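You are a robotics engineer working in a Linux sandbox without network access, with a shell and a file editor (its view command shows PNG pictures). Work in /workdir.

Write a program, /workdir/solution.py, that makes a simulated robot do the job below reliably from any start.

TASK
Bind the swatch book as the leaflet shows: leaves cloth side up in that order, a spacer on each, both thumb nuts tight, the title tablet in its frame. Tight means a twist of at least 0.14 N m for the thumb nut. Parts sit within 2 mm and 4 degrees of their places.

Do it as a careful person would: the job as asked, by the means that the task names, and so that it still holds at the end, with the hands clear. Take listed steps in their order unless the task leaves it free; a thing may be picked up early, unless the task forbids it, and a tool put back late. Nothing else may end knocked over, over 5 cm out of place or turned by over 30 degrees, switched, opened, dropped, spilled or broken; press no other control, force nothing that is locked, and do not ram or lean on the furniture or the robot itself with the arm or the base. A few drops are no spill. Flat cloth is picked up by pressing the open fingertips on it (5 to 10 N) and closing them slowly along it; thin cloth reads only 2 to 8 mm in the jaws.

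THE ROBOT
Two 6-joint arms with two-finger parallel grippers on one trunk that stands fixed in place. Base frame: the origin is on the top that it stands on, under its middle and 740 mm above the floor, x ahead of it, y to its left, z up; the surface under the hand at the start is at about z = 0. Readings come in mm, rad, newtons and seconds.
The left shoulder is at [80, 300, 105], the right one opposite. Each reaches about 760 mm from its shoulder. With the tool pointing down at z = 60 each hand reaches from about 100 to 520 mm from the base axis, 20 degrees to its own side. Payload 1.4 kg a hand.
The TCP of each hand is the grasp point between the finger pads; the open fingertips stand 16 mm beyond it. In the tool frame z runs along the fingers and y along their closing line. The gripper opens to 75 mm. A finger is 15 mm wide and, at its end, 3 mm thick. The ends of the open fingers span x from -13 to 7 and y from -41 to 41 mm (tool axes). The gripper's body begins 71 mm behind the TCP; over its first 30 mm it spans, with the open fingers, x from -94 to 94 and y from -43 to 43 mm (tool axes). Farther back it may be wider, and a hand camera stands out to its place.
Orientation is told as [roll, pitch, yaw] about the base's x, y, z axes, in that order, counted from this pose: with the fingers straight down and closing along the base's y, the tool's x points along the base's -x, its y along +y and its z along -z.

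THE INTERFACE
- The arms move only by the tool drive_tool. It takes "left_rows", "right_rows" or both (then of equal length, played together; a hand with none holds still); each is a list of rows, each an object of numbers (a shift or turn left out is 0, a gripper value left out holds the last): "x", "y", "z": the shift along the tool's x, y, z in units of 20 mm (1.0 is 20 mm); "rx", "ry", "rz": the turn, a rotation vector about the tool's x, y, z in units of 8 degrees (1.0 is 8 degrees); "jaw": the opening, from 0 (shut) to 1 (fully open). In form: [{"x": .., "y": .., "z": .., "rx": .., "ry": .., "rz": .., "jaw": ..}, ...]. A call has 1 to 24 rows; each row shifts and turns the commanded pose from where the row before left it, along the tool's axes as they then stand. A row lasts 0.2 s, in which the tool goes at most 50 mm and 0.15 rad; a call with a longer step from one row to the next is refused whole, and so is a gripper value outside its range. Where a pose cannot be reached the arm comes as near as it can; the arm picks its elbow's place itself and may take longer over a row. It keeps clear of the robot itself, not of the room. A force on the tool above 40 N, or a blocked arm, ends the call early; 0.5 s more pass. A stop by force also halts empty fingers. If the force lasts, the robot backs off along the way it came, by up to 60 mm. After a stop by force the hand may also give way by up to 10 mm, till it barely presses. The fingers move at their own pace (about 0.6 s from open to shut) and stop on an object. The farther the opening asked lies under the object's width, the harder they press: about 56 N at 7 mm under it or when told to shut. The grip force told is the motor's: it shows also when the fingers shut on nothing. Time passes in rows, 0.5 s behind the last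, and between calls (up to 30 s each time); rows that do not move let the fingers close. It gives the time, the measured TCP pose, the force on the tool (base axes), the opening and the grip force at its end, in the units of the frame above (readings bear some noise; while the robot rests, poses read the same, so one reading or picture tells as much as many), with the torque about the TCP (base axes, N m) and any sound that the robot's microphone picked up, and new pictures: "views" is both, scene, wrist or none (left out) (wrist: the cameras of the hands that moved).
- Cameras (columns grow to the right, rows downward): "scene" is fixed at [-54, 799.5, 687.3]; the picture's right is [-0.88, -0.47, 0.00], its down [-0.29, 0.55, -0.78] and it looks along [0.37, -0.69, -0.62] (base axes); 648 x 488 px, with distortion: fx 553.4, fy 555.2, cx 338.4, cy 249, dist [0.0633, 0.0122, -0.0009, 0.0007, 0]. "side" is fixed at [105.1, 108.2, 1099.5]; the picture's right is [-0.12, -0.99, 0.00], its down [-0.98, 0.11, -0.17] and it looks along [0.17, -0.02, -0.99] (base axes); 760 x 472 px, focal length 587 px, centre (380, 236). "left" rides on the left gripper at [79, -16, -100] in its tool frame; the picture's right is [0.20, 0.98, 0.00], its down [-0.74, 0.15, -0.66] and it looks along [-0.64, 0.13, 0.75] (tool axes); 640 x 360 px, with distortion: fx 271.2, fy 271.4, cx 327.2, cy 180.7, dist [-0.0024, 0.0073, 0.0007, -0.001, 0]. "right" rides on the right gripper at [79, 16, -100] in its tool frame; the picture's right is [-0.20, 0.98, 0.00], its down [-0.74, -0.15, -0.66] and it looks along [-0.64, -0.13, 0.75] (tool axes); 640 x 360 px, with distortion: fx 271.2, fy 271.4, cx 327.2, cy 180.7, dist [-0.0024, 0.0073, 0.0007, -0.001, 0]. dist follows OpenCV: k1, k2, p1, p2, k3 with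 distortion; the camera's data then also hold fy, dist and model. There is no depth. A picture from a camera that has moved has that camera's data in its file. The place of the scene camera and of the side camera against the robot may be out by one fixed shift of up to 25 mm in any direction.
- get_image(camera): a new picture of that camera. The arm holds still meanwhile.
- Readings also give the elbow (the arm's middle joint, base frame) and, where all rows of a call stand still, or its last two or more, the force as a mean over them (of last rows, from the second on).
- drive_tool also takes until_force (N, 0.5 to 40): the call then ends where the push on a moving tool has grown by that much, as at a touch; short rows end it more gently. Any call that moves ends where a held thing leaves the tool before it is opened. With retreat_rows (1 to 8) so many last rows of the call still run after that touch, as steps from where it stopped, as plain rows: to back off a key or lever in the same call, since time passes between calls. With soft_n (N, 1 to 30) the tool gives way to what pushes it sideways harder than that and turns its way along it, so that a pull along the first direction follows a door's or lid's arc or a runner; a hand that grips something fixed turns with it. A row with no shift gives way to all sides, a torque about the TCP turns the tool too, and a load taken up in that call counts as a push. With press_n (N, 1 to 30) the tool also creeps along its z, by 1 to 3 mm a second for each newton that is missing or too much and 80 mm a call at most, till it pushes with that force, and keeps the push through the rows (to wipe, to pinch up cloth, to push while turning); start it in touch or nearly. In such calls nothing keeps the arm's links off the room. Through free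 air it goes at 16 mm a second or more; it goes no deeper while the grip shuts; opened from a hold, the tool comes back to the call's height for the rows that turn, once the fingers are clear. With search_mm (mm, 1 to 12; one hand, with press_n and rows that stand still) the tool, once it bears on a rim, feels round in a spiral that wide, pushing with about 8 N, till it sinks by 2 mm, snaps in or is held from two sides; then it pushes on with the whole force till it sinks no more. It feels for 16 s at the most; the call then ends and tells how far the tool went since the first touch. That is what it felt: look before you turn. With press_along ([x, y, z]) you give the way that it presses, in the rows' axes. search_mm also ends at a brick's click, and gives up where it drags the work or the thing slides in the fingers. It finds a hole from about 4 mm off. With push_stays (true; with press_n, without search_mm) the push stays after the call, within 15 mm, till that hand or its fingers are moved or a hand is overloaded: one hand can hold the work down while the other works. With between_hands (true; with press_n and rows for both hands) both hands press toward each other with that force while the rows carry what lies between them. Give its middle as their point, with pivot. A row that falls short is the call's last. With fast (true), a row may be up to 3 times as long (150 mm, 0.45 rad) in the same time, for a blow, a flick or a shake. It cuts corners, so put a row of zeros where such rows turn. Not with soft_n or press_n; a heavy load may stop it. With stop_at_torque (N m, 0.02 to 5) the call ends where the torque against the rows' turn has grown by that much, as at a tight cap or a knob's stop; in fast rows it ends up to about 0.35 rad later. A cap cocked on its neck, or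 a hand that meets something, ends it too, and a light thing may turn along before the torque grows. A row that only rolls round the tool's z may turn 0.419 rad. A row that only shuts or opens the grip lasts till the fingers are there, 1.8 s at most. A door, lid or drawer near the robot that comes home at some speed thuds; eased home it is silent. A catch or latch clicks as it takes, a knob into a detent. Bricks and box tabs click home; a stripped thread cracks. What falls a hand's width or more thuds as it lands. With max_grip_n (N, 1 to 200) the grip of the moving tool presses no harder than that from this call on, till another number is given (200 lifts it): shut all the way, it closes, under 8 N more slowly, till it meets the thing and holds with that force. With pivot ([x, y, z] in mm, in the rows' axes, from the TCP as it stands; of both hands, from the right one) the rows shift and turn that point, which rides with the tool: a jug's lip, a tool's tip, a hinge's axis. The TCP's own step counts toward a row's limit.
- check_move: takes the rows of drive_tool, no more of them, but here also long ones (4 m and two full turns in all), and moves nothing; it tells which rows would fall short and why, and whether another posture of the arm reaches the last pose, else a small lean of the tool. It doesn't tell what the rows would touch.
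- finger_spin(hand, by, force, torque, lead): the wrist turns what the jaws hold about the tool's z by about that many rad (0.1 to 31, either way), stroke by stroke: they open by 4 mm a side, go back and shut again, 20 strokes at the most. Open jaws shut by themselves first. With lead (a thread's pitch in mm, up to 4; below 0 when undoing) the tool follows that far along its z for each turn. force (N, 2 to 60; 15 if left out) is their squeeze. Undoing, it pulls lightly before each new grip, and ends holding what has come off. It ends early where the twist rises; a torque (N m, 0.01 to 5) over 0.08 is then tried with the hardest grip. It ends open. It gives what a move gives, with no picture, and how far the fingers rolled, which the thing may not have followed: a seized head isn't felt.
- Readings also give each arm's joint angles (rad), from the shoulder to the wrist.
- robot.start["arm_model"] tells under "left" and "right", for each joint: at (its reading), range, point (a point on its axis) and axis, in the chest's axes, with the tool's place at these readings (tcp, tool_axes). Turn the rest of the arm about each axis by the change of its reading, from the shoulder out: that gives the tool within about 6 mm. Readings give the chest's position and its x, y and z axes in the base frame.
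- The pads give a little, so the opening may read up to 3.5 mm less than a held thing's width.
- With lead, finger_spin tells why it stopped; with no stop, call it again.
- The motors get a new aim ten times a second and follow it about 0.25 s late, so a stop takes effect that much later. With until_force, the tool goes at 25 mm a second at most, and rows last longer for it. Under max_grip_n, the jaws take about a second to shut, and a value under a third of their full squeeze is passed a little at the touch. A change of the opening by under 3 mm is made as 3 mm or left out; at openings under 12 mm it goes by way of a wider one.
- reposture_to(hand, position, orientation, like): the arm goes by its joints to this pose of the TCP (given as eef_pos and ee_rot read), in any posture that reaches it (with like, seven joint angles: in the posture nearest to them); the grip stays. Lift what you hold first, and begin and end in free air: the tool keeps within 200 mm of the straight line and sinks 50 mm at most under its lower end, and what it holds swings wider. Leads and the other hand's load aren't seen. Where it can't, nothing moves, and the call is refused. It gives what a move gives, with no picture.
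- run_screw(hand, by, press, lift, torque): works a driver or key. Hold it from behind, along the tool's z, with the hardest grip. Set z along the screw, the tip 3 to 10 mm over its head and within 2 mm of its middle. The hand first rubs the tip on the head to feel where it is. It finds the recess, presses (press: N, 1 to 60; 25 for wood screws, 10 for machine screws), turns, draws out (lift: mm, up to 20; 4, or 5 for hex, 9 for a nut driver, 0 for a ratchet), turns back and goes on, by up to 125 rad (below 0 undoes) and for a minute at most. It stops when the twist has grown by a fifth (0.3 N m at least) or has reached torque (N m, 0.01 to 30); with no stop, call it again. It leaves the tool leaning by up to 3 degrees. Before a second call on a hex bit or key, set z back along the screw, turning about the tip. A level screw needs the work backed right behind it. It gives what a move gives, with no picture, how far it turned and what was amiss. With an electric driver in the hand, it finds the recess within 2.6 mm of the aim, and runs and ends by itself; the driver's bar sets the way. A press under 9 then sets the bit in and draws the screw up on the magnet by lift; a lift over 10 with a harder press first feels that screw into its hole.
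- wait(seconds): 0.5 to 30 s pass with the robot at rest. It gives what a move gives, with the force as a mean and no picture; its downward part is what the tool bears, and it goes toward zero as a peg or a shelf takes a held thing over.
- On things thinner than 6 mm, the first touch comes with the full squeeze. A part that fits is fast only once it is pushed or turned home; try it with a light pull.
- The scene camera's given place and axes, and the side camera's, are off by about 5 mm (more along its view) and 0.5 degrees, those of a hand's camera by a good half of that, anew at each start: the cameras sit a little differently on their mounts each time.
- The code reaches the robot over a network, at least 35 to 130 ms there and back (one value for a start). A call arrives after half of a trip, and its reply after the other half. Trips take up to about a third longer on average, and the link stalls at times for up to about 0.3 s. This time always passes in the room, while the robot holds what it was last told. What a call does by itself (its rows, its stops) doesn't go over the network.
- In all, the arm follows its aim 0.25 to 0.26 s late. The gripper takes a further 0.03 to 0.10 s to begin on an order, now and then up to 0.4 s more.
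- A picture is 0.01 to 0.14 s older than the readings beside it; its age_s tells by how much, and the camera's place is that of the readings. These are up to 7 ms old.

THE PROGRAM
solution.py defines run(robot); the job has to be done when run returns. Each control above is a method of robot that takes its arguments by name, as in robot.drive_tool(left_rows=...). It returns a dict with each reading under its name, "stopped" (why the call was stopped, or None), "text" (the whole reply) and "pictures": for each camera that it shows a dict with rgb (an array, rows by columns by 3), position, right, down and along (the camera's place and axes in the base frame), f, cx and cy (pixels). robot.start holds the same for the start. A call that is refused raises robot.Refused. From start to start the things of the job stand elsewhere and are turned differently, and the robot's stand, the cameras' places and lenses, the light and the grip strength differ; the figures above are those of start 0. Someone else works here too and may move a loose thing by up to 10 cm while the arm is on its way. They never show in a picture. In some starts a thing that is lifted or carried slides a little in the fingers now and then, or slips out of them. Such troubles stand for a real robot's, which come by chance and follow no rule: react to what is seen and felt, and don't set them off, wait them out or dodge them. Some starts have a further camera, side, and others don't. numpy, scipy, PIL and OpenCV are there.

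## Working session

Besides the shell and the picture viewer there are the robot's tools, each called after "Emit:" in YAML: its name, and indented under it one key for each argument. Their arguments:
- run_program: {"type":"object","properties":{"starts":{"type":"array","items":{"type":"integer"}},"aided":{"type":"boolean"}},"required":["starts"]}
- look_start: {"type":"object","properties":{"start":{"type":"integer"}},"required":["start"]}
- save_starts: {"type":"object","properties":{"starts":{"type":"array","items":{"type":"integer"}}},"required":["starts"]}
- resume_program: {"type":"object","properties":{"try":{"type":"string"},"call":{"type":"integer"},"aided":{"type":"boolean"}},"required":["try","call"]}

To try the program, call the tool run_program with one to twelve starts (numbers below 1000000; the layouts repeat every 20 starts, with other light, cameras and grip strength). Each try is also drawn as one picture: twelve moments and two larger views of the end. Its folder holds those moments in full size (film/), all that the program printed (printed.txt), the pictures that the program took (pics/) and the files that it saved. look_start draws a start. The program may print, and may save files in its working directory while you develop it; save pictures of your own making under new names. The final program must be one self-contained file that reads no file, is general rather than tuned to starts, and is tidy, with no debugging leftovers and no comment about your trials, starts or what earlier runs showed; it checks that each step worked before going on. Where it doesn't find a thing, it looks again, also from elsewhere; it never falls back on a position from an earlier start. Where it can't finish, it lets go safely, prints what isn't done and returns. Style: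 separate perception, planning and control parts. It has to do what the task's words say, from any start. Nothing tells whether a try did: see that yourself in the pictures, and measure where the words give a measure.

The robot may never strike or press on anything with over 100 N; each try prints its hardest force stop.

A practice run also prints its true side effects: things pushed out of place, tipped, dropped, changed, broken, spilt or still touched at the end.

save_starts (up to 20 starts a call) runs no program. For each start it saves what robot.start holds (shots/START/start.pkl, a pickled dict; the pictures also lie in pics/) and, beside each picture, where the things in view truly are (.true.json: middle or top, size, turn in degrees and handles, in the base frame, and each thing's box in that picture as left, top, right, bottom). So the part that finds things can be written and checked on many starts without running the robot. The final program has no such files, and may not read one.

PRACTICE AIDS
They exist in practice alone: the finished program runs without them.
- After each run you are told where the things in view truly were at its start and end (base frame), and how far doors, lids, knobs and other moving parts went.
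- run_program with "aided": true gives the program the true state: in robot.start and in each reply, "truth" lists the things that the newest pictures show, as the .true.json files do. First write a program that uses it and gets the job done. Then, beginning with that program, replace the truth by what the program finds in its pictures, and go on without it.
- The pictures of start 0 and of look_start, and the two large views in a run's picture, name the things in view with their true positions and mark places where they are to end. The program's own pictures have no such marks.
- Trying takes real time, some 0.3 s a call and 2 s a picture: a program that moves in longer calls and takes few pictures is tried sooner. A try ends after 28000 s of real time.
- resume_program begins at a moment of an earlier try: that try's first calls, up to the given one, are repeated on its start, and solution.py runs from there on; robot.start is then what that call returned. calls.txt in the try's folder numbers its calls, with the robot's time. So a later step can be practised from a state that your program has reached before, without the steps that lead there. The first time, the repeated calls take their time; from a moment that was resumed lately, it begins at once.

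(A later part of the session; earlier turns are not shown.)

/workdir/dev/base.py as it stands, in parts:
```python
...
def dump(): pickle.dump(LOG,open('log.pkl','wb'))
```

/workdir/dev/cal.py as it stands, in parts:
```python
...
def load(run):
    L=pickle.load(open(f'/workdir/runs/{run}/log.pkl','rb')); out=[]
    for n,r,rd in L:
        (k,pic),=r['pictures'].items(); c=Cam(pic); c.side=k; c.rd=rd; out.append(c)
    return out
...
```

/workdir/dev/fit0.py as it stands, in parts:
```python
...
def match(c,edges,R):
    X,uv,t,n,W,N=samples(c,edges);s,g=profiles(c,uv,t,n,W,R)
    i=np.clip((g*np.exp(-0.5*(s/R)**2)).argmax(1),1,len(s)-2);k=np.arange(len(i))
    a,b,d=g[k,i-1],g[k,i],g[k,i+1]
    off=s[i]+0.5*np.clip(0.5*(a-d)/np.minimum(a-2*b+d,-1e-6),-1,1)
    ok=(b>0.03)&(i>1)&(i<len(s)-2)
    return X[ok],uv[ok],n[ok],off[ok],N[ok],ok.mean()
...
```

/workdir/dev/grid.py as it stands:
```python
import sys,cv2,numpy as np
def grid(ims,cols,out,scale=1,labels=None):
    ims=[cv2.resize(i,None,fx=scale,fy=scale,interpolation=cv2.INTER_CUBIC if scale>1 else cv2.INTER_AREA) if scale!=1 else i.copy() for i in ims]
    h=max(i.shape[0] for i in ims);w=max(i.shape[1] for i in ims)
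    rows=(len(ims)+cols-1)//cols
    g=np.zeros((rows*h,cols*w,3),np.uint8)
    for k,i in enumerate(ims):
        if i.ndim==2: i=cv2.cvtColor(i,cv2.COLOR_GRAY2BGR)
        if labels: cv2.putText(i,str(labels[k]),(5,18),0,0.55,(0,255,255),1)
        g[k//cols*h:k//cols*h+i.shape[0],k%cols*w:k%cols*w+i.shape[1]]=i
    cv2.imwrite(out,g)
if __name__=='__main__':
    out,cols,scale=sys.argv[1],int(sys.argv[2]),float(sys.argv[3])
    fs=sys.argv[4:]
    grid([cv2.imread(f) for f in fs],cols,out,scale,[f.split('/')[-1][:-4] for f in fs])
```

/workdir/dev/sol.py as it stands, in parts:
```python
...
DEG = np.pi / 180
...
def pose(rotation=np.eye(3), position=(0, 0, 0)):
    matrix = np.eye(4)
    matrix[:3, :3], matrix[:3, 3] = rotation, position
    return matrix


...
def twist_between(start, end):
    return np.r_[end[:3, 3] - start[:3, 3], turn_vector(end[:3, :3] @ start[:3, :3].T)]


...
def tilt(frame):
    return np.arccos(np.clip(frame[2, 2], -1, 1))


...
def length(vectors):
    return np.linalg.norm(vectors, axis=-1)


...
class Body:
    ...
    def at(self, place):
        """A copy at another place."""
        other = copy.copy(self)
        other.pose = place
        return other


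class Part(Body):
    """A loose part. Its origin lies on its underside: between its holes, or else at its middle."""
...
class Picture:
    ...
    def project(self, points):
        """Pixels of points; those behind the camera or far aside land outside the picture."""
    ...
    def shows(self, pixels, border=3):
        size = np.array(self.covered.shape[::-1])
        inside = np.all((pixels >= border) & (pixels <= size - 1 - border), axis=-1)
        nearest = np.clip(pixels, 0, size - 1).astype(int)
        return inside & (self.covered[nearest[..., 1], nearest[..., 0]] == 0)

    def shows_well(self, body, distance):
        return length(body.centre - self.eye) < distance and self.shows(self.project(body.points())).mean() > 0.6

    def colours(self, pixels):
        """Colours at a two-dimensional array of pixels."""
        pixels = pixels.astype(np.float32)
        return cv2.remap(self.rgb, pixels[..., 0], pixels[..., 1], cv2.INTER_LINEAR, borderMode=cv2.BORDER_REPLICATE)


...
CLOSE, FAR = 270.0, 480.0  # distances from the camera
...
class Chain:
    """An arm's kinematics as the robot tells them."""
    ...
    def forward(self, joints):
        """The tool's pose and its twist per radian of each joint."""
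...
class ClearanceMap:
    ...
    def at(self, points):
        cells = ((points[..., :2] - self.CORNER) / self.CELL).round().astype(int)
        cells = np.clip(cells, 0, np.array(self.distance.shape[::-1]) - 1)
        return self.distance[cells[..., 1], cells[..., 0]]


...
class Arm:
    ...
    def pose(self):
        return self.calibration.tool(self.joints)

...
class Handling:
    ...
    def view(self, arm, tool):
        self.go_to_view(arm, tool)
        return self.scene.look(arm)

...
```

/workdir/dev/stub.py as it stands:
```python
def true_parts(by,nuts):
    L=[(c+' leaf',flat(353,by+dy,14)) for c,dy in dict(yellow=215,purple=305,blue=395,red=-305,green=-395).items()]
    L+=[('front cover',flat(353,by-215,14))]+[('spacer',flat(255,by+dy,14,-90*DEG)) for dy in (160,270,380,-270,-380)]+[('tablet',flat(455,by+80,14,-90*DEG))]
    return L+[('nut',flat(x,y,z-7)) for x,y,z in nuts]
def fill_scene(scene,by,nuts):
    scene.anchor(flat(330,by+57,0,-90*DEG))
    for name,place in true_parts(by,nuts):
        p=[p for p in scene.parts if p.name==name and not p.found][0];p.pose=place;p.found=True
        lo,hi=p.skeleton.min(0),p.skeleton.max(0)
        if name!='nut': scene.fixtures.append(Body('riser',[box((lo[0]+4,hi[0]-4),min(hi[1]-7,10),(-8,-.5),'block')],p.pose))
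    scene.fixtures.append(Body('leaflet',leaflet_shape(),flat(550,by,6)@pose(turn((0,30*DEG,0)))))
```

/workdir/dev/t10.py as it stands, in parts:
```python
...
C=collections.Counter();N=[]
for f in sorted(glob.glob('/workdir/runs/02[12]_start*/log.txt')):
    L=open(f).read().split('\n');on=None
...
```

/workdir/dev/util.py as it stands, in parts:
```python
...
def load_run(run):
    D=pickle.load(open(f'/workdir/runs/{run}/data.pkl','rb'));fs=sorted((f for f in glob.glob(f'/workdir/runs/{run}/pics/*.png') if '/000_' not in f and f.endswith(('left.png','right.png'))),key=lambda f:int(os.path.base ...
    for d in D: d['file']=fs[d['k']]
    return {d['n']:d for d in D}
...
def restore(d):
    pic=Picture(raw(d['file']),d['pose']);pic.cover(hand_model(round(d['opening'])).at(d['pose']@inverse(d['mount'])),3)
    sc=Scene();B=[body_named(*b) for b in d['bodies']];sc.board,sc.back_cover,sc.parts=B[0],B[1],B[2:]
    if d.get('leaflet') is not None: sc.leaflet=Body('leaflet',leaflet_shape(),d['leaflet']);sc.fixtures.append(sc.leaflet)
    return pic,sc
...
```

```bash
cd /workdir && cat > dev/t11.py <<'EOF'
from util import *
import matplotlib; matplotlib.use('Agg'); import matplotlib.pyplot as plt
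fig,ax=plt.subplots(2,6,figsize=(20,8))
for r,run in enumerate(sys.argv[1:]):
    E=pickle.load(open(f'/workdir/runs/{run}/exp.pkl','rb'))
    c=np.cumsum([e[1] for e in E],0)*1000;q=np.array([e[2] for e in E]);q=(q-q[0])*1000
    for j in range(6):
        ax[r,j].plot(c[:,j],'k',lw=.7);ax[r,j].plot(q[:,j],'.-');ax[r,j].plot(c[:,j]-q[:,j],'r');ax[r,j].grid();ax[r,j].set_title(f'{run} j{j}')
plt.tight_layout();plt.savefig('/tmp/a.png',dpi=80)
EOF
cd dev && python t11.py 023_start5 023_start11
```

```text
Traceback (most recent call last):
  File "/workdir/dev/t11.py", line 2, in <module>
    import matplotlib; matplotlib.use('Agg'); import matplotlib.pyplot as plt
    ^^^^^^^^^^^^^^^^^
ModuleNotFoundError: No module named 'matplotlib'
```

View /tmp/a.png

```text
The path /tmp/a.png does not exist. Please provide a valid path.
```

```bash
cd /workdir && cat > dev/plot.py <<'EOF'
import numpy as np, cv2
def panel(curves,title='',w=330,h=300):
    im=np.full((h,w,3),255,np.uint8);lo=min(np.min(c) for c in curves);hi=max(np.max(c) for c in curves);hi=max(hi,lo+1e-6)
    Y=lambda v:(h-15-(np.asarray(v)-lo)/(hi-lo)*(h-40)).astype(int)
    for v in np.linspace(lo,hi,6):
        cv2.line(im,(0,int(Y(v))),(w,int(Y(v))),(220,220,220));cv2.putText(im,'%.1f'%v,(0,int(Y(v))),0,.35,(0,0,0))
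    for c,col in zip(curves,[(0,0,0),(255,0,0),(0,0,255),(0,150,0),(200,0,200),(0,150,200)]):
        x=(30+np.arange(len(c))*(w-35)/len(c)).astype(int);cv2.polylines(im,[np.c_[x,Y(c)].astype(np.int32)],False,col,1,cv2.LINE_AA)
    cv2.putText(im,title,(40,12),0,.45,(0,0,0));return im
def sheet(rows,path='/tmp/a.png'): cv2.imwrite(path,np.vstack([np.hstack(r) for r in rows]))
EOF
cat > dev/t11.py <<'EOF'
from util import *
from plot import *
rows=[]
for r,run in enumerate(sys.argv[1:]):
    E=pickle.load(open(f'/workdir/runs/{run}/exp.pkl','rb'))
    c=np.cumsum([e[1] for e in E],0)*1000;q=np.array([e[2] for e in E]);q=(q-q[0])*1000
    P=[panel([c[:,j],q[:,j],c[:,j]-q[:,j]],f'{run} j{j}',560,260) for j in range(6)];rows+=[P[:3],P[3:]]
sheet(rows)
EOF
cd dev && python t11.py 023_start5 023_start11
```

```text
(no output)
```

View /tmp/a.png

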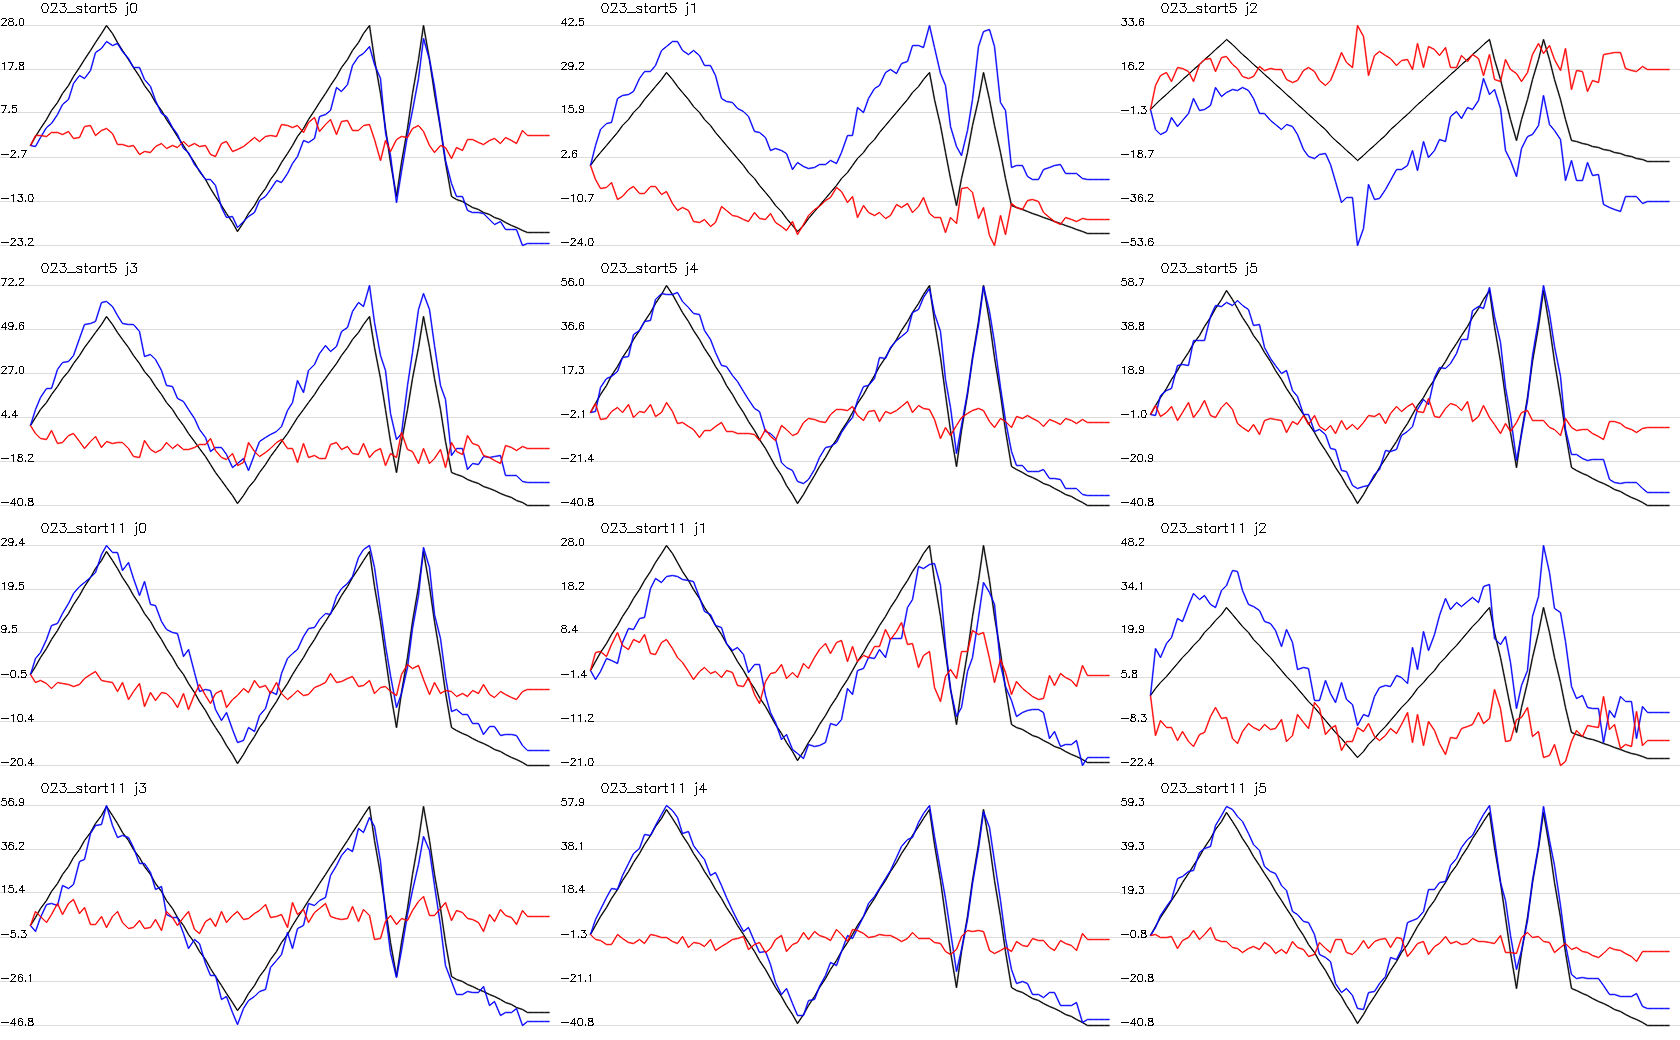

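```bash
cd /workdir/dev && cat > t12.py <<'EOF'
from util import *
import stub
st=pickle.load(open(glob.glob('/workdir/shots/*/start.pkl')[0],'rb'));ch=Chain(st['arm_model']['left'],np.array(st['chest position']))
for run in sys.argv[1:]:
    E=pickle.load(open(f'/workdir/runs/{run}/exp.pkl','rb'))
    R=[]
    for a,b in zip(E,E[1:]):
        want=twist_between(ch.forward(a[2])[0],ch.forward(a[2]+b[1])[0]);got=twist_between(a[3],b[3]);R.append((b[0],want,got))
    S=[1,1,1,57.3,57.3,57.3]
    for tag in ('ramp','big','tiny','wait'):
        e=np.array([(g-w)*S for t,w,g in R if t==tag]);print(run,tag,'sd',e.std(0),'lag1',np.array([np.corrcoef(e[1:,k],e[:-1,k])[0,1] for k in range(6)]) if tag!='wait' else '')
    for t,w,g in R[-22:]: print(t,w*S,g*S)
EOF
python t12.py 023_start5 023_start11; sed -n 20,24p ../runs/023_start5/calls.txt | cut -c1-400
```

```text
023_start5 ramp sd [0.58 0.63 0.92 0.23 0.16 0.21] lag1 [-0.19 -0.27 -0.17 -0.23 -0.25 -0.49]
023_start5 big sd [0.82 0.78 1.42 0.43 0.33 0.18] lag1 [-0.39 -0.76 -0.05 -0.26 -0.82 -0.31]
023_start5 tiny sd [0.56 0.34 0.81 0.18 0.1  0.15] lag1 [-0.52 -0.2  -0.35 -0.52 -0.29 -0.16]
023_start5 wait sd [0. 0. 0. 0. 0. 0.] lag1 
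big [ 4.44 -3.95  3.01 -2.   -0.43 -0.4 ] [ 3.8  -3.6   0.8  -1.66 -0.31 -0.42]
big [ 4.52 -3.95  3.24 -1.99 -0.47 -0.42] [ 4.4  -4.    5.2  -2.51 -0.66 -0.2 ]
big [ 4.6  -3.89  3.59 -1.98 -0.53 -0.46] [ 4.9  -3.7   3.7  -1.66 -0.35 -0.92]
big [ 4.65 -3.84  3.83 -1.97 -0.57 -0.48] [ 3.7  -3.8   3.3  -2.13 -0.9  -0.37]
tiny [ 0.35 -0.29  0.3  -0.15 -0.04 -0.04] [ 0.7  -0.6   1.5  -0.4   0.12  0.17]
tiny [ 0.35 -0.29  0.3  -0.15 -0.05 -0.04] [ 0.    0.    0.1  -0.   -0.   -0.11]
tiny [ 0.35 -0.29  0.3  -0.15 -0.05 -0.04] [ 1.3  -0.2  -0.8  -0.4  -0.17  0.12]
tiny [ 0.35 -0.29  0.31 -0.15 -0.05 -0.04] [ 0.4  -0.1   1.6  -0.12 -0.11  0.06]
tiny [ 0.35 -0.28  0.31 -0.15 -0.05 -0.04] [ 0.   0.  -0.1  0.   0.   0. ]
tiny [ 0.35 -0.28  0.31 -0.15 -0.05 -0.04] [ 1.3  -1.1   1.8  -0.17 -0.23  0.01]
tiny [ 0.35 -0.28  0.31 -0.15 -0.05 -0.04] [ 0.5  -0.3  -0.1  -0.17  0.12 -0.47]
tiny [ 0.35 -0.28  0.32 -0.15 -0.05 -0.04] [0.4 0.2 0.  0.  0.  0. ]
tiny [ 0.35 -0.28  0.32 -0.15 -0.05 -0.04] [-0.1  -0.2   0.1   0.    0.   -0.06]
tiny [ 0.35 -0.28  0.32 -0.15 -0.05 -0.04] [ 0.8  -0.8  -0.7  -0.46 -0.11  0.12]
tiny [ 0.36 -0.28  0.32 -0.15 -0.05 -0.04] [0. 0. 0. 0. 0. 0.]
tiny [ 0.36 -0.28  0.32 -0.15 -0.05 -0.04] [0. 0. 0. 0. 0. 0.]
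tiny [ 0.36 -0.28  0.32 -0.15 -0.05 -0.04] [ 1.6  -0.3   1.1  -0.4  -0.17  0.01]
tiny [ 0.36 -0.28  0.32 -0.15 -0.05 -0.04] [-0.1  -0.1  -0.1   0.    0.   -0.11]
wait [0. 0. 0. 0. 0. 0.] [0. 0. 0. 0. 0. 0.]
wait [0. 0. 0. 0. 0. 0.] [0. 0. 0. 0. 0. 0.]
wait [0. 0. 0. 0. 0. 0.] [0. 0. 0. 0. 0. 0.]
wait [0. 0. 0. 0. 0. 0.] [0. 0. 0. 0. 0. 0.]
023_start11 ramp sd [0.6  0.61 0.88 0.2  0.18 0.18] lag1 [-0.43 -0.32 -0.25 -0.38 -0.5  -0.43]
023_start11 big sd [0.91 0.74 1.04 0.36 0.17 0.2 ] lag1 [-0.34  0.07  0.38  0.35  0.14 -0.44]
023_start11 tiny sd [0.63 0.79 1.15 0.26 0.18 0.12] lag1 [-0.4  -0.5  -0.4  -0.48 -0.16 -0.24]
023_start11 wait sd [0. 0. 0. 0. 0. 0.] lag1 
big [ 4.41 -4.    2.97 -2.   -0.42 -0.39] [ 5.5  -3.8   1.9  -1.89 -0.42  0.03]
big [ 4.51 -3.96  3.24 -1.99 -0.47 -0.42] [ 3.3  -4.2   3.5  -2.12 -0.47 -0.71]
big [ 4.57 -3.94  3.53 -1.98 -0.52 -0.46] [ 5.3  -4.6   2.6  -2.07 -0.51 -0.52]
big [ 4.66 -3.89  3.84 -1.97 -0.57 -0.49] [ 4.4  -3.3   3.8  -1.61 -0.38 -0.33]
tiny [ 0.35 -0.29  0.3  -0.15 -0.04 -0.04] [ 0.8  -2.6   1.9  -0.81 -0.27 -0.16]
tiny [ 0.35 -0.29  0.3  -0.15 -0.04 -0.04] [ 0.2   0.6  -0.6   0.12  0.06  0.11]
tiny [ 0.35 -0.29  0.3  -0.15 -0.04 -0.04] [ 0.3  -0.5   0.8  -0.12 -0.06 -0.05]
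tiny [ 0.35 -0.29  0.3  -0.15 -0.05 -0.04] [ 0.1  -0.2  -0.1  -0.23  0.18  0.1 ]
tiny [ 0.35 -0.29  0.31 -0.15 -0.05 -0.04] [0. 0. 0. 0. 0. 0.]
tiny [ 0.35 -0.29  0.31 -0.15 -0.05 -0.04] [ 1.8  -0.7   2.8  -0.41 -0.28 -0.04]
tiny [ 0.35 -0.28  0.31 -0.15 -0.05 -0.04] [-0.1  -0.2  -0.4  -0.12 -0.28 -0.32]
tiny [ 0.35 -0.28  0.31 -0.15 -0.05 -0.04] [ 0.    0.    0.    0.06  0.06 -0.  ]
tiny [ 0.35 -0.28  0.31 -0.15 -0.05 -0.04] [-0.1  -0.1  -0.7  -0.34  0.12  0.05]
tiny [ 0.35 -0.29  0.31 -0.15 -0.05 -0.04] [ 0.  -0.1  0.3  0.   0.   0. ]
tiny [ 0.35 -0.29  0.31 -0.15 -0.05 -0.04] [0. 0. 0. 0. 0. 0.]
tiny [ 0.35 -0.29  0.31 -0.15 -0.05 -0.04] [ 1.6  -1.5   2.6  -0.35 -0.39  0.09]
tiny [ 0.35 -0.28  0.32 -0.15 -0.05 -0.04] [-0.5   0.   -0.8  -0.45  0.24 -0.25]
tiny [ 0.35 -0.28  0.32 -0.15 -0.05 -0.04] [ 0.5   0.4  -0.1   0.11 -0.    0.  ]
wait [0. 0. 0. 0. 0. 0.] [0. 0. 0. 0. 0. 0.]
wait [0. 0. 0. 0. 0. 0.] [0. 0. 0. 0. 0. 0.]
wait [0. 0. 0. 0. 0. 0.] [0. 0. 0. 0. 0. 0.]
wait [0. 0. 0. 0. 0. 0.] [0. 0. 0. 0. 0. 0.]
20 22.9 s drive_tool
21 23.9 s drive_tool
22 24.9 s drive_tool
23 25.9 s drive_tool
24 26.9 s drive_tool
```

```bash
cd /workdir && grep -H "FOUND nut" runs/022_*/log.txt runs/021_*/log.txt | sed 's/runs.//; s/.log.txt//' | cut -c1-210
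```

```text
022_start10:    FOUND nut [363.8 201.3   6.4   0.   -0.   -0. ] ([(1.0), (1.0)], 3, (0.96), 0) ERR [0.2 0.2 0.4] yaw -0.6/-102.0 tilt 0.0/0
022_start10:    FOUND nut [ 204.3 -129.5    0.1    0.    -0.    -0. ] ([(0.95), (0.91), (0.84)], 4, (0.88), 0) ERR [ 0.5 -0.1 -0.9] yaw -0.6/89.0 tilt 0.0/4
022_start10:    FOUND nut [230.4   6.6   5.9   0.    0.    0. ] ([(0.94), (0.91)], 3, (0.94), 0) ERR [-0.1  0.8 -0.1] yaw -0.6/0.0 tilt 0.0/0
022_start11:    FOUND nut [ 358.4 -142.1    5.7   -0.    -0.     0. ] ([(1.0), (0.91)], 3, (0.98), 0) ERR [ 0.2  0.3 -0.3] yaw 0.7/-153.0 tilt 0.0/0
022_start11:    FOUND nut [431.9  -3.7   5.8   0.    0.    0. ] ([(0.99), (0.87), (0.78)], 4, (0.91), 0) ERR [ 0.  -0.5 -0.2] yaw 0.7/73.0 tilt 0.0/0
022_start11:    FOUND nut [227.    7.    5.9   0.   -0.   -0. ] ([(1.0), (0.92)], 3, (0.93), 0) ERR [-0.  -0.2 -0.1] yaw 0.7/116.0 tilt 0.0/0
022_start11:    FOUND nut [223.5   7.6   5.8   0.   -0.   -0. ] ([(1.0), (0.97)], 3, (0.95), 0) ERR [-0.5 -0.6 -0.2] yaw 0.7/-24.0 tilt 0.0/0
022_start11:    FOUND nut [224.8   8.4   6.    0.   -0.   -0. ] ([(0.98), (0.97)], 3, (0.94), 0) ERR [-0.2  0.2 -0. ] yaw 0.7/-155.0 tilt 0.0/0
022_start12:    FOUND nut [442.6 -16.1  15.3 179.9  89.4 -90.9] ([(0.94), (0.78)], 3, (0.67), 91) ERR [-0.4 -0.9  2.2] yaw -94.3/-152.0 tilt 90.6/0
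022_start12:    FOUND nut [199.1 120.3  11.7 178.9  86.3   1.1] ([(0.55), (0.53), (0.46)], 4, (0.77), 94) ERR [-0.8  0.   0.2] yaw -2.3/-93.0 tilt 93.7/90
022_start12:    FOUND nut [ 448.    -5.1    9.5   -1.9   48.  -149.9] ([(0.75), (0.72), (0.68)], 4, (0.74), 48) ERR [0.6 0.3 1.2] yaw -153.4/-152.0 tilt 48.0/0
022_start12:    FOUND nut [250.9   0.7   6.2  -0.   -0.    0. ] ([(1.0), (0.85)], 3, (0.94), 0) ERR [-0.3  0.4  0.2] yaw -3.4/75.0 tilt 0.0/0
022_start12:    FOUND nut [443.3  -8.4   6.4  -0.   -0.    0. ] ([(0.78), (0.7)], 3, (0.81), 0) ERR [ 0.2 -0.3  0.4] yaw -3.4/-152.0 tilt 0.0/0
022_start12:    FOUND nut [232.   -1.6   6.   -0.   -0.    0. ] ([(1.0), (0.92)], 3, (0.96), 0) ERR [-0.3  0.2 -0. ] yaw -3.4/120.0 tilt 0.0/0
022_start12:    FOUND nut [331.4  94.8  47.3   0.2  51.6 -90. ] ([(0.72), (0.4)], 3, (0.85), 52) ERR [-25.6  -4.    2.7] yaw -93.4/74.0 tilt 51.6/175
022_start12:    FOUND nut [330.8  96.3  53.7 173.   89.9  85.2] ([(0.64), (0.48)], 3, (0.76), 90) ERR [-25.9  -4.    4.7] yaw 81.8/74.0 tilt 90.1/175
022_start12:    FOUND nut [331.4  81.6  48.6  -3.3  52.9  90. ] ([(0.6), (0.48)], 3, (0.67), 53) ERR [-26.1  -6.2   3.8] yaw 86.5/74.0 tilt 52.9/175
022_start12:    FOUND nut [ 333.6   83.1   47.     1.3   51.5 -150. ] ([(0.6), (0.52)], 3, (0.88), 52) ERR [-28.8 -12.6   2.4] yaw -153.5/74.0 tilt 51.5/175
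022_start12:    FOUND nut [359.4  83.    9.6   0.    0.    0. ] ([(0.71), (0.7)], 3, (0.58), 0) ERR [  1.9 -12.  -32.4] yaw -3.4/74.0 tilt 0.0/175
022_start14:    FOUND nut [308.9 124.6   5.7   0.    0.    0. ] ([(1.0), (0.87)], 2, (0.98), 0) ERR [ 0.2 -0.3 -0.3] yaw 1.8/92.0 tilt 0.0/0
022_start14:    FOUND nut [495.4  78.8   6.6   0.   -0.   -0. ] ([(0.92), (0.9)], 3, (0.89), 0) ERR [-0.  -1.3  0.6] yaw 1.8/127.0 tilt 0.0/0
022_start14:    FOUND nut [496.   79.9   6.1   0.    0.    0. ] ([(0.94), (0.9), (0.82)], 4, (0.78), 0) ERR [ 0.5 -0.3  0.1] yaw 1.8/127.0 tilt 0.0/0
022_start2:    FOUND nut [239.1 -72.4   9.7   0.6  51.4  60. ] ([(0.77), (0.71)], 2, (0.9), 51) ERR [-0.6 -0.7  1.1] yaw 59.5/-173.0 tilt 51.4/0
022_start2:    FOUND nut [274.4  42.3   6.3  -0.   -0.    0. ] ([(1.0), (0.92)], 3, (0.94), 0) ERR [-0.1  0.   0.3] yaw -0.5/175.0 tilt 0.0/0
022_start2:    FOUND nut [242.6 -66.9   6.2   0.   -0.   -0. ] ([(1.0), (0.91)], 3, (0.99), 0) ERR [0.1 0.2 0.2] yaw -0.5/-173.0 tilt 0.0/0
022_start26:    FOUND nut [438.8  55.2   5.9  -0.   -0.    0. ] ([(0.97), (0.83)], 3, (0.97), 0) ERR [-0.2 -0.3 -0.1] yaw -1.5/-163.0 tilt 0.0/0
022_start26:    FOUND nut [236.5  36.2   6.3  -0.   -0.    0. ] ([(1.0), (0.91)], 3, (0.97), 0) ERR [ 0.1 -0.   0.3] yaw -1.5/-89.0 tilt 0.0/0
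022_start3:    FOUND nut [474.2 200.5   6.3  -0.   -0.    0. ] ([(0.97), (0.87)], 3, (0.94), 0) ERR [-0.2 -0.3  0.3] yaw -0.8/-56.0 tilt 0.0/0
022_start3:    FOUND nut [ 580.8 -281.3    0.1    4.2   55.8  150.3] ([(0.99), (0.96)], 3, (0.98), 56) ERR [ 0.4 -1.  -3. ] yaw 149.5/-133.0 tilt 55.9/180
022_start37:    FOUND nut [270.  118.4   6.1  -0.   -0.    0. ] ([(1.0), (1.0)], 3, (1.04), 0) ERR [ 0.1 -0.3  0.1] yaw -3.7/-130.0 tilt 0.0/0
022_start37:    FOUND nut [ 239.9 -132.7    6.3    0.    -0.    -0. ] ([(0.95), (0.85)], 3, (0.96), 0) ERR [-0.1  0.1  0.3] yaw -3.7/-109.0 tilt 0.0/0
022_start5:    FOUND nut [295.3 -57.5   6.3   0.   -0.   -0. ] ([(0.98), (0.85)], 3, (0.98), 0) ERR [-0.1 -0.   0.3] yaw 1.6/152.0 tilt 0.0/0
022_start5:    FOUND nut [ 369.3 -119.5   22.9   -5.2   52.1 -150.1] ([(0.81), (0.76)], 2, (0.94), 52) ERR [ 71.3 -63.3  14.2] yaw -148.4/152.0 tilt 52.3/0
022_start5:    FOUND nut [ 374.2 -123.3   23.1   -6.5   54.4 -150.2] ([(0.64), (0.6)], 3, (0.9), 55) ERR [ 76.3 -67.2  14.2] yaw -148.6/152.0 tilt 54.6/0
022_start5:    FOUND nut [213.8 135.8   6.2  -0.   -0.    0. ] ([(0.88), (0.85), (0.83)], 4, (0.9), 0) ERR [-0.1 -0.2  0.2] yaw 1.6/125.0 tilt 0.0/0
022_start58:    FOUND nut [ 457.9 -107.8    5.7   -0.    -0.     0. ] ([(1.0), (0.8)], 3, (0.95), 0) ERR [ 0.1  1.4 -0.3] yaw -0.3/-173.0 tilt 0.0/0
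022_start58:    FOUND nut [484.7 -31.    5.8  -0.   -0.    0. ] ([(0.88), (0.76)], 3, (0.89), 0) ERR [ 0.3  2.1 -0.2] yaw -0.3/86.0 tilt 0.0/0
022_start58:    FOUND nut [230.5   4.7   5.8  -0.   -0.    0. ] ([(1.0), (0.89)], 3, (0.97), 0) ERR [ 0.3  1.1 -0.2] yaw -0.3/-3.0 tilt 0.0/0
022_start58:    FOUND nut [228.9   5.5   5.7   0.    0.    0. ] ([(0.98), (0.91)], 3, (0.96), 0) ERR [ 0.6  0.9 -0.3] yaw -0.3/97.0 tilt 0.0/0
022_start7:    FOUND nut [430.6 -59.5   9.8   1.   51.3 150. ] ([(0.79), (0.77)], 3, (0.72), 51) ERR [2.  0.3 1.2] yaw 151.9/-41.0 tilt 51.3/0
022_start7:    FOUND nut [222.7  60.8   6.1   0.   -0.   -0. ] ([(1.0), (0.88)], 3, (0.96), 0) ERR [0.1 0.1 0.1] yaw 1.9/-133.0 tilt 0.0/0
022_start7:    FOUND nut [424.1 -56.4   5.9  -0.   -0.   -0. ] ([(0.81), (0.79)], 3, (0.87), 0) ERR [ 0.2  0.5 -0.1] yaw 1.9/-41.0 tilt 0.0/0
022_start7:    FOUND nut [218.7  -1.    6.5  -0.   -0.    0. ] ([(1.0), (0.94)], 3, (0.92), 0) ERR [0.1 0.1 0.5] yaw 1.9/-135.0 tilt 0.0/0
022_start9:    FOUND nut [404.7  43.3   6.   -0.   -0.    0. ] ([(0.96), (0.93)], 3, (0.99), 0) ERR [ 0.2 -0.4 -0. ] yaw -0.1/-128.0 tilt 0.0/0
022_start9:    FOUND nut [422.  -36.9  15.6  -3.6  86.1 154. ] ([(0.91), (0.89)], 3, (0.71), 86) ERR [ 1.9 -1.9  3. ] yaw 153.9/135.0 tilt 86.1/0
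022_start9:    FOUND nut [263.    8.4   6.3  -0.   -0.    0. ] ([(1.0), (0.88)], 3, (0.99), 0) ERR [3.5 1.  0.3] yaw -0.1/10.0 tilt 0.0/0
021_start0:    FOUND nut [397.7 119.9   6.5   0.   -0.   -0. ] ([np.float64(0.86), np.float64(0.83)], 2, np.float64(0.81), 0) ERR [-0.2 -0.3  0.5] yaw 0.6/172.0 tilt 0.0/0
021_start0:    FOUND nut [478.5  90.4   5.9   0.   -0.   -0. ] ([np.float64(0.9), np.float64(0.85)], 3, np.float64(0.91), 0) ERR [-0.1 -0.9 -0.1] yaw 0.6/7.0 tilt 0.0/0
021_start1:    FOUND nut [407.2 110.8   6.1   0.   -0.   -0. ] ([np.float64(0.98), np.float64(0.97), np.float64(0.85)], 4, np.float64(0.96), 0) ERR [-0.1 -0.   0.1] yaw 2.6/116.0 tilt 0.0/0
021_start1:    FOUND nut [212.4 -93.1   6.3   0.   -0.   -0. ] ([np.float64(0.98), np.float64(0.95), np.float64(0.94)], 4, np.float64(0.94), 0) ERR [-0.3  0.3  0.3] yaw 2.6/-71.0 tilt 0.0/0
```

```bash
cd /workdir && grep -H "== pick" runs/022_*/log.txt | sed 's/runs.022_//; s/.log.txt//' | awk '{print}' | grep -v "spacer" | grep -E "start(3|37|9|14):" | cut -c1-190
```

```text
start14:56 == pick right red leaf t 122.8 [ 330.3 -325.7   14.     0.     0.    -1.9] tool [ 450.2 -329.6   27.   180.     0.   178.1]
start14:79 == pick left red leaf t 159.0 [225.1 -58.8   6.   -0.   -0.  -81.4] tool [ 225.9  -63.8   22.  -180.     0.    98.6]
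start14:144 == pick left yellow leaf t 254.8 [346.  193.5  14.    0.    0.   -1.7] tool [ 351.   193.3   27.  -180.     0.   178.3]
start14:205 == pick right green leaf t 342.0 [ 328.6 -415.3   14.     0.     0.    -1.8] tool [ 448.5 -418.9   27.  -180.     0.   178.2]
start14:230 == pick left green leaf t 379.0 [225.1 -58.6   6.   -0.   -0.  -81.3] tool [ 225.8  -63.6   22.  -180.     0.    98.7]
start14:297 == pick left blue leaf t 471.4 [351.2 374.3  14.    0.    0.   -1.8] tool [356.2 374.1  27.  180.    0.  178.2]
start14:385 == pick left purple leaf t 597.0 [349.2 283.   14.    0.    0.   -1.6] tool [354.2 282.8  27.  180.    0.  178.4]
start14:408 == pick left purple leaf t 627.7 [350.6 223.4  14.    0.    0.  -22.8] tool [355.2 221.4  30.  180.    0.  157.2]
start14:490 == pick right front cover t 744.1 [ 332.7 -235.4   14.     0.     0.    -1.9] tool [ 422.6 -238.4   27.  -180.     0.   178.1]
start14:511 == pick left front cover t 777.2 [225.4 -69.4   6.    0.    0.  -81.8] tool [226.1 -74.4  22.  180.   -0.   98.2]
start14:559 == pick left nut t 851.5 [308.9 124.6   5.7   0.    0.    0. ] tool [ 308.9  124.6   26.2  180.    -0.  -180. ]
start14:681 == pick left nut t 1054.8 [495.4  78.8   6.6   0.   -0.   -0. ] tool [ 495.4   78.8   27.1 -180.     0.   -90. ]
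start14:702 == pick left nut t 1103.0 [496.   79.9   6.1   0.    0.    0. ] tool [496.   79.9  26.6 180.    0.  -90. ]
start14:805 == pick left tablet t 1287.7 [445.   56.3  14.    0.   -0.  -91.7] tool [445.   56.3  32.6 180.    0.   88.3]
start14:891 == pick left tablet t 1404.9 [212.7  -5.7   6.   -0.   -0.  -92. ] tool [ 212.7   -5.7   24.6 -180.     0.    88. ]
start14:985 == pick left tablet t 1531.4 [212.2  -5.8   6.    0.   -0.  -91.9] tool [212.2  -5.8  24.6 180.    0.   88.1]
start14:1072 == pick left tablet t 1650.3 [212.1  -5.8   6.    0.   -0.  -91.9] tool [212.1  -5.8  24.6 180.    0.   88.1]
start14:1150 == pick left tablet t 1757.0 [316.6 -66.5  50.2   0.8  -0.5 -91.7] tool [316.3 -66.3  68.8 179.2   0.5  88.3]
start14:1150 == pick left tablet t 1757.0 [316.6 -66.5  50.2   0.8  -0.5 -91.7] tool [316.3 -66.3  68.8 179.2   0.5  88.3]
start14:1150 == pick left tablet t 1757.0 [316.6 -66.5  50.2   0.8  -0.5 -91.7] tool [316.3 -66.3  68.8 179.2   0.5  88.3]
start14:1150 == pick left tablet t 1757.0 [316.6 -66.5  50.2   0.8  -0.5 -91.7] tool [316.3 -66.3  68.8 179.2   0.5  88.3]
start14:1150 == pick left tablet t 1757.0 [316.6 -66.5  50.2   0.8  -0.5 -91.7] tool [316.3 -66.3  68.8 179.2   0.5  88.3]
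start14:1150 == pick left tablet t 1757.0 [316.6 -66.5  50.2   0.8  -0.5 -91.7] tool [316.3 -66.3  68.8 179.2   0.5  88.3]
start3:47 == pick right red leaf t 82.8 [ 366.3 -257.6   14.     0.     0.     0.7] tool [ 486.3 -256.1   27.  -180.     0.  -179.3]
start3:69 == pick left red leaf t 116.0 [247.8  -8.4   6.   -0.   -0.  -78.9] tool [ 248.7  -13.3   22.  -180.     0.   101.1]
start3:126 == pick left yellow leaf t 194.6 [359.3 262.4  14.    0.    0.    0.5] tool [ 364.3  262.5   27.  -180.     0.  -179.5]
start3:187 == pick right green leaf t 281.9 [ 367.3 -347.9   14.     0.     0.     0.7] tool [ 487.3 -346.4   27.  -180.     0.  -179.3]
start3:212 == pick left green leaf t 317.9 [249.6  -7.9   6.   -0.   -0.  -79.2] tool [ 250.5  -12.8   22.  -180.     0.   100.8]
start3:270 == pick left blue leaf t 396.2 [356.9 443.1  14.    0.    0.    0.6] tool [ 361.9  443.1   27.  -180.     0.  -179.4]
start3:353 == pick left purple leaf t 508.7 [357.9 353.   14.    0.    0.    0.7] tool [ 362.9  353.1   27.   180.     0.  -179.3]
start3:432 == pick left front cover t 616.3 [ 365.1 -167.8   14.     0.     0.     0.8] tool [ 365.6 -167.8   27.5  180.   -30.     0.8]
start37:46 == pick right red leaf t 79.4 [ 375.8 -265.3   14.     0.     0.     3.8] tool [ 435.7 -261.3   27.  -180.     0.  -176.2]
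start37:68 == pick left red leaf t 107.6 [417.4  36.8   6.   -0.    0.  -76.2] tool [ 414.6   48.4   22.  -180.    -0.   103.8]
start37:133 == pick left yellow leaf t 199.2 [342.2 253.3  14.    0.    0.    3.6] tool [ 347.2  253.6   27.  -180.     0.  -176.4]
start37:189 == pick right green leaf t 274.3 [ 381.5 -355.2   14.     0.     0.     3.9] tool [ 441.3 -351.2   27.  -180.     0.  -176.1]
start37:213 == pick left green leaf t 306.1 [415.8  36.9   6.    0.    0.  -76.2] tool [412.9  48.6  22.  180.   -0.  103.8]
start37:273 == pick left blue leaf t 390.2 [330.7 433.   14.    0.    0.    3.7] tool [ 335.7  433.3   27.   180.     0.  -176.3]
start37:359 == pick left purple leaf t 507.9 [336.4 343.9  14.    0.    0.    3.7] tool [ 341.4  344.2   27.   180.     0.  -176.3]
start37:439 == pick left front cover t 614.5 [ 369.6 -175.4   14.     0.     0.     3.8] tool [ 395.  -173.7   27.5  180.   -30.     3.8]
start37:473 == pick left front cover t 664.2 [382.9 -90.4   6.    0.    0.    4.6] tool [ 386.5  -90.1   23.4 -180.    22.  -175.4]
start37:486 == pick left front cover t 693.9 [382.9 -89.7   6.    0.    0.    4.4] tool [ 386.5  -89.5   23.4 -180.    22.  -175.6]
start37:501 == pick left front cover t 724.9 [382.8 -89.6   6.    0.    0.    4.4] tool [ 386.4  -89.4   23.4 -180.    22.  -175.6]
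start37:516 == pick left front cover t 755.6 [382.7 -89.7   6.    0.    0.    4.4] tool [ 386.3  -89.4   23.4 -180.    22.  -175.6]
start37:531 == pick left front cover t 786.6 [382.7 -89.6   6.    0.    0.    4.4] tool [ 386.3  -89.3   23.4 -180.    22.  -175.6]
start37:546 == pick left front cover t 817.9 [382.7 -89.6   6.    0.    0.    4.4] tool [ 386.3  -89.3   23.4 -180.    22.  -175.6]
start37:561 == pick left front cover t 848.9 [382.7 -89.5   6.    0.    0.    4.4] tool [ 386.3  -89.2   23.4 -180.    22.  -175.6]
start37:577 == pick left front cover t 880.4 [382.6 -89.5   6.    0.    0.    4.3] tool [ 386.3  -89.2   23.4 -180.    22.  -175.7]
start37:593 == pick left front cover t 912.8 [382.5 -89.7   6.    0.    0.    4.4] tool [ 386.2  -89.4   23.4  180.    22.  -175.6]
start9:40 == pick right red leaf t 66.6 [ 358.9 -261.8   14.     0.     0.    -0.1] tool [ 478.9 -262.    27.   180.     0.   179.9]
start9:61 == pick right red leaf t 104.5 [ 359.2 -262.4   14.     0.     0.    -0. ] tool [ 479.2 -262.4   27.   180.     0.   180. ]
start9:82 == pick left red leaf t 135.3 [243.1   0.5   6.   -0.   -0.  -79.5] tool [ 244.    -4.4   22.  -180.     0.   100.5]
start9:141 == pick left yellow leaf t 219.9 [357.7 257.1  14.    0.    0.   -0.1] tool [ 362.7  257.1   27.  -180.     0.   179.9]
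start9:198 == pick right green leaf t 296.1 [ 358.8 -352.4   14.     0.     0.     0.1] tool [ 478.8 -352.3   27.  -180.     0.  -179.9]
start9:223 == pick left green leaf t 331.8 [243.   -0.2   6.   -0.   -0.  -79.3] tool [ 243.9   -5.1   22.  -180.     0.   100.7]
start9:287 == pick left blue leaf t 420.9 [357.7 437.5  14.    0.    0.   -0.2] tool [362.7 437.5  27.  180.    0.  179.8]
start9:368 == pick left purple leaf t 530.8 [357.5 347.8  14.    0.    0.    0.2] tool [ 362.5  347.8   27.  -180.     0.  -179.8]
start9:454 == pick left front cover t 651.8 [ 358.8 -172.6   14.     0.     0.     0.2] tool [ 359.3 -172.6   27.5  180.   -30.     0.2]
start9:492 == pick left front cover t 711.5 [260.2  88.1   6.   -0.    0.  -99.2] tool [ 256.7   66.4   22.  -180.    -0.    80.8]
start9:513 == pick left front cover t 746.3 [260.9  91.    6.   -0.   -0.  -99.5] tool [ 257.2   69.3   22.  -180.     0.    80.5]
start9:540 == pick left nut t 783.1 [404.7  43.3   6.   -0.   -0.    0. ] tool [ 404.7   43.3   26.5 -180.    -0.  -150. ]
start9:664 == pick left nut t 977.7 [422.  -36.9  15.6  -3.6  86.1 154. ] tool [411.1 -32.4  28.8 180.   26.  157.6]
start9:691 == pick left nut t 1018.5 [263.    8.4   6.3  -0.   -0.    0. ] tool [ 263.     8.4   26.8 -180.     0.  -180. ]
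start9:796 == pick left tablet t 1187.3 [460.7 122.5  14.    0.    0.  -89.7] tool [460.6 132.5  32.6 180.    0.   90.3]
```

```bash
cd /workdir/dev && cat > n1.py <<'EOF'
from util import *
import re
cases=[]
for run in sorted(glob.glob('/workdir/runs/02[12]_start*')):
    name=os.path.basename(run)
    if not os.path.exists(run+'/log.txt'): continue
    D=load_run(name);recent=[]
    for l in open(run+'/log.txt'):
        if '####' in l or '== ' in l: recent=[]
        m=re.match(r'\s+look (\d+)',l)
        if m: recent.append(int(m.group(1)))
        if 'FOUND nut' in l:
            v=[float(x) for x in l.split('[')[1].split(']')[0].split()];place=pose(Rotation.from_euler('xyz',v[3:],degrees=True).as_matrix(),v[:3])
            err=[float(x) for x in l.split('ERR [')[1].split(']')[0].split()];truth=float(l.split('/')[-1])
            nut=Part('nut').at(place);ds=[]
            for n in recent:
                if n in D:
                    pic,sc=restore(D[n])
                    if pic.shows_well(nut,CLOSE): ds.append(D[n])
            cases.append(dict(run=name,place=place,truth=truth if length(np.array(err))<8 else None,ds=ds[-4:]))
pickle.dump(cases,open('/tmp/nutcases.pkl','wb'))
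rows=[]
for k,c in enumerate(cases):
    wrong=c['truth'] is None or abs(c['truth']-tilt(c['place'])/DEG)>20
    if wrong or c['truth']>20:
        R=[]
        for d in c['ds'][:3]:
            pic,sc=restore(d);nut=Part('nut').at(c['place']);p=pic.project(nut.centre)
            im=cv2.getRectSubPix(np.ascontiguousarray(pic.rgb[...,::-1]),(56,56),tuple(p));im=cv2.resize(np.clip((im/255)**.7*255,0,255).astype(np.uint8),None,fx=3,fy=3,interpolation=cv2.INTER_CUBIC);R.append(im)
        R+=[np.zeros_like(R[0])]*(3-len(R));im=np.hstack(R);cv2.putText(im,f"{k} {c['run'][4:]} {tilt(c['place'])/DEG:.0f}/{c['truth']}",(2,14),0,.5,(255,255,255));rows.append(im)
rows+=[np.zeros_like(rows[0])]*(-len(rows)%3)
cv2.imwrite('/tmp/a.png',np.vstack([np.hstack(rows[k:k+3]) for k in range(0,len(rows),3)]));print(len(cases))
EOF
OMP_NUM_THREADS=1 python n1.py
```

```text
50
```

View /tmp/a.png

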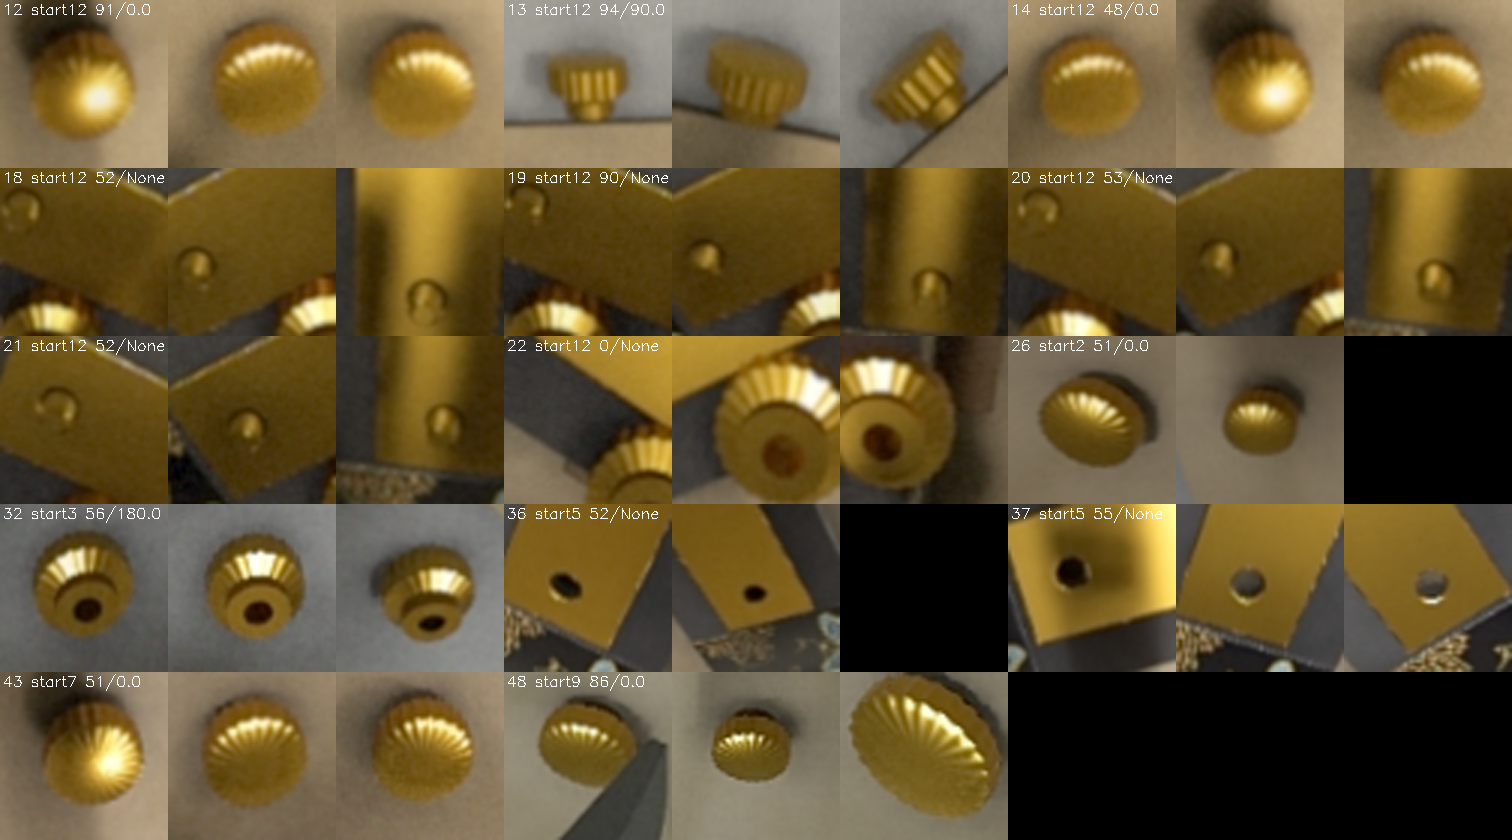

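```bash
cd /workdir/dev && cat > n2.py <<'EOF'
from util import *
cases=pickle.load(open('/tmp/nutcases.pkl','rb'))
def brassiness(rgb):
    r,g,b=np.moveaxis(rgb+8,-1,0)
    return np.clip(((r-b)/(r+b)-0.33)/0.1,0,1)
def silhouette(sc,view,nut,place):
    steps=np.arange(-17,17.1,1.0);c=nut.centre
    ax=np.linalg.svd((c-view.eye)[None])[2][1:]
    pts=c+steps[:,None,None]*ax[0]+steps[None,:,None]*ax[1]
    px=view.project(pts);rgb=view.colours(px);shown=view.shows(px,1)
    b=np.maximum(brassiness(rgb),np.clip((rgb.min(-1)*0+rgb[...,0]-200)/30,0,1))
    return pts,b,shown,rgb
ims=[]
for k,c in enumerate(cases):
    if len(c['ds'])<2: continue
    V=[restore(d) for d in c['ds']];views=[v[0] for v in V];sc=V[-1][1]
    nut=Part('nut').at(c['place']);S=[silhouette(sc,v,nut,None) for v in views[:3]]
    R=[np.hstack([np.clip((s[3][...,::-1]/255)**.7*255,0,255),np.dstack([s[1]*255*s[2]]*3)]).astype(np.uint8) for s in S];R+=[np.zeros_like(R[0])]*(3-len(R))
    im=cv2.resize(np.hstack(R),None,fx=2,fy=2);cv2.putText(im,str(k),(0,10),0,.4,(0,0,255));ims.append(im)
ims+=[np.zeros_like(ims[0])]*(-len(ims)%4)
cv2.imwrite('/tmp/a.png',np.vstack([np.hstack(ims[k:k+4]) for k in range(0,len(ims),4)]))
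EOF
OMP_NUM_THREADS=1 python n2.py
```

```text
(no output)
```

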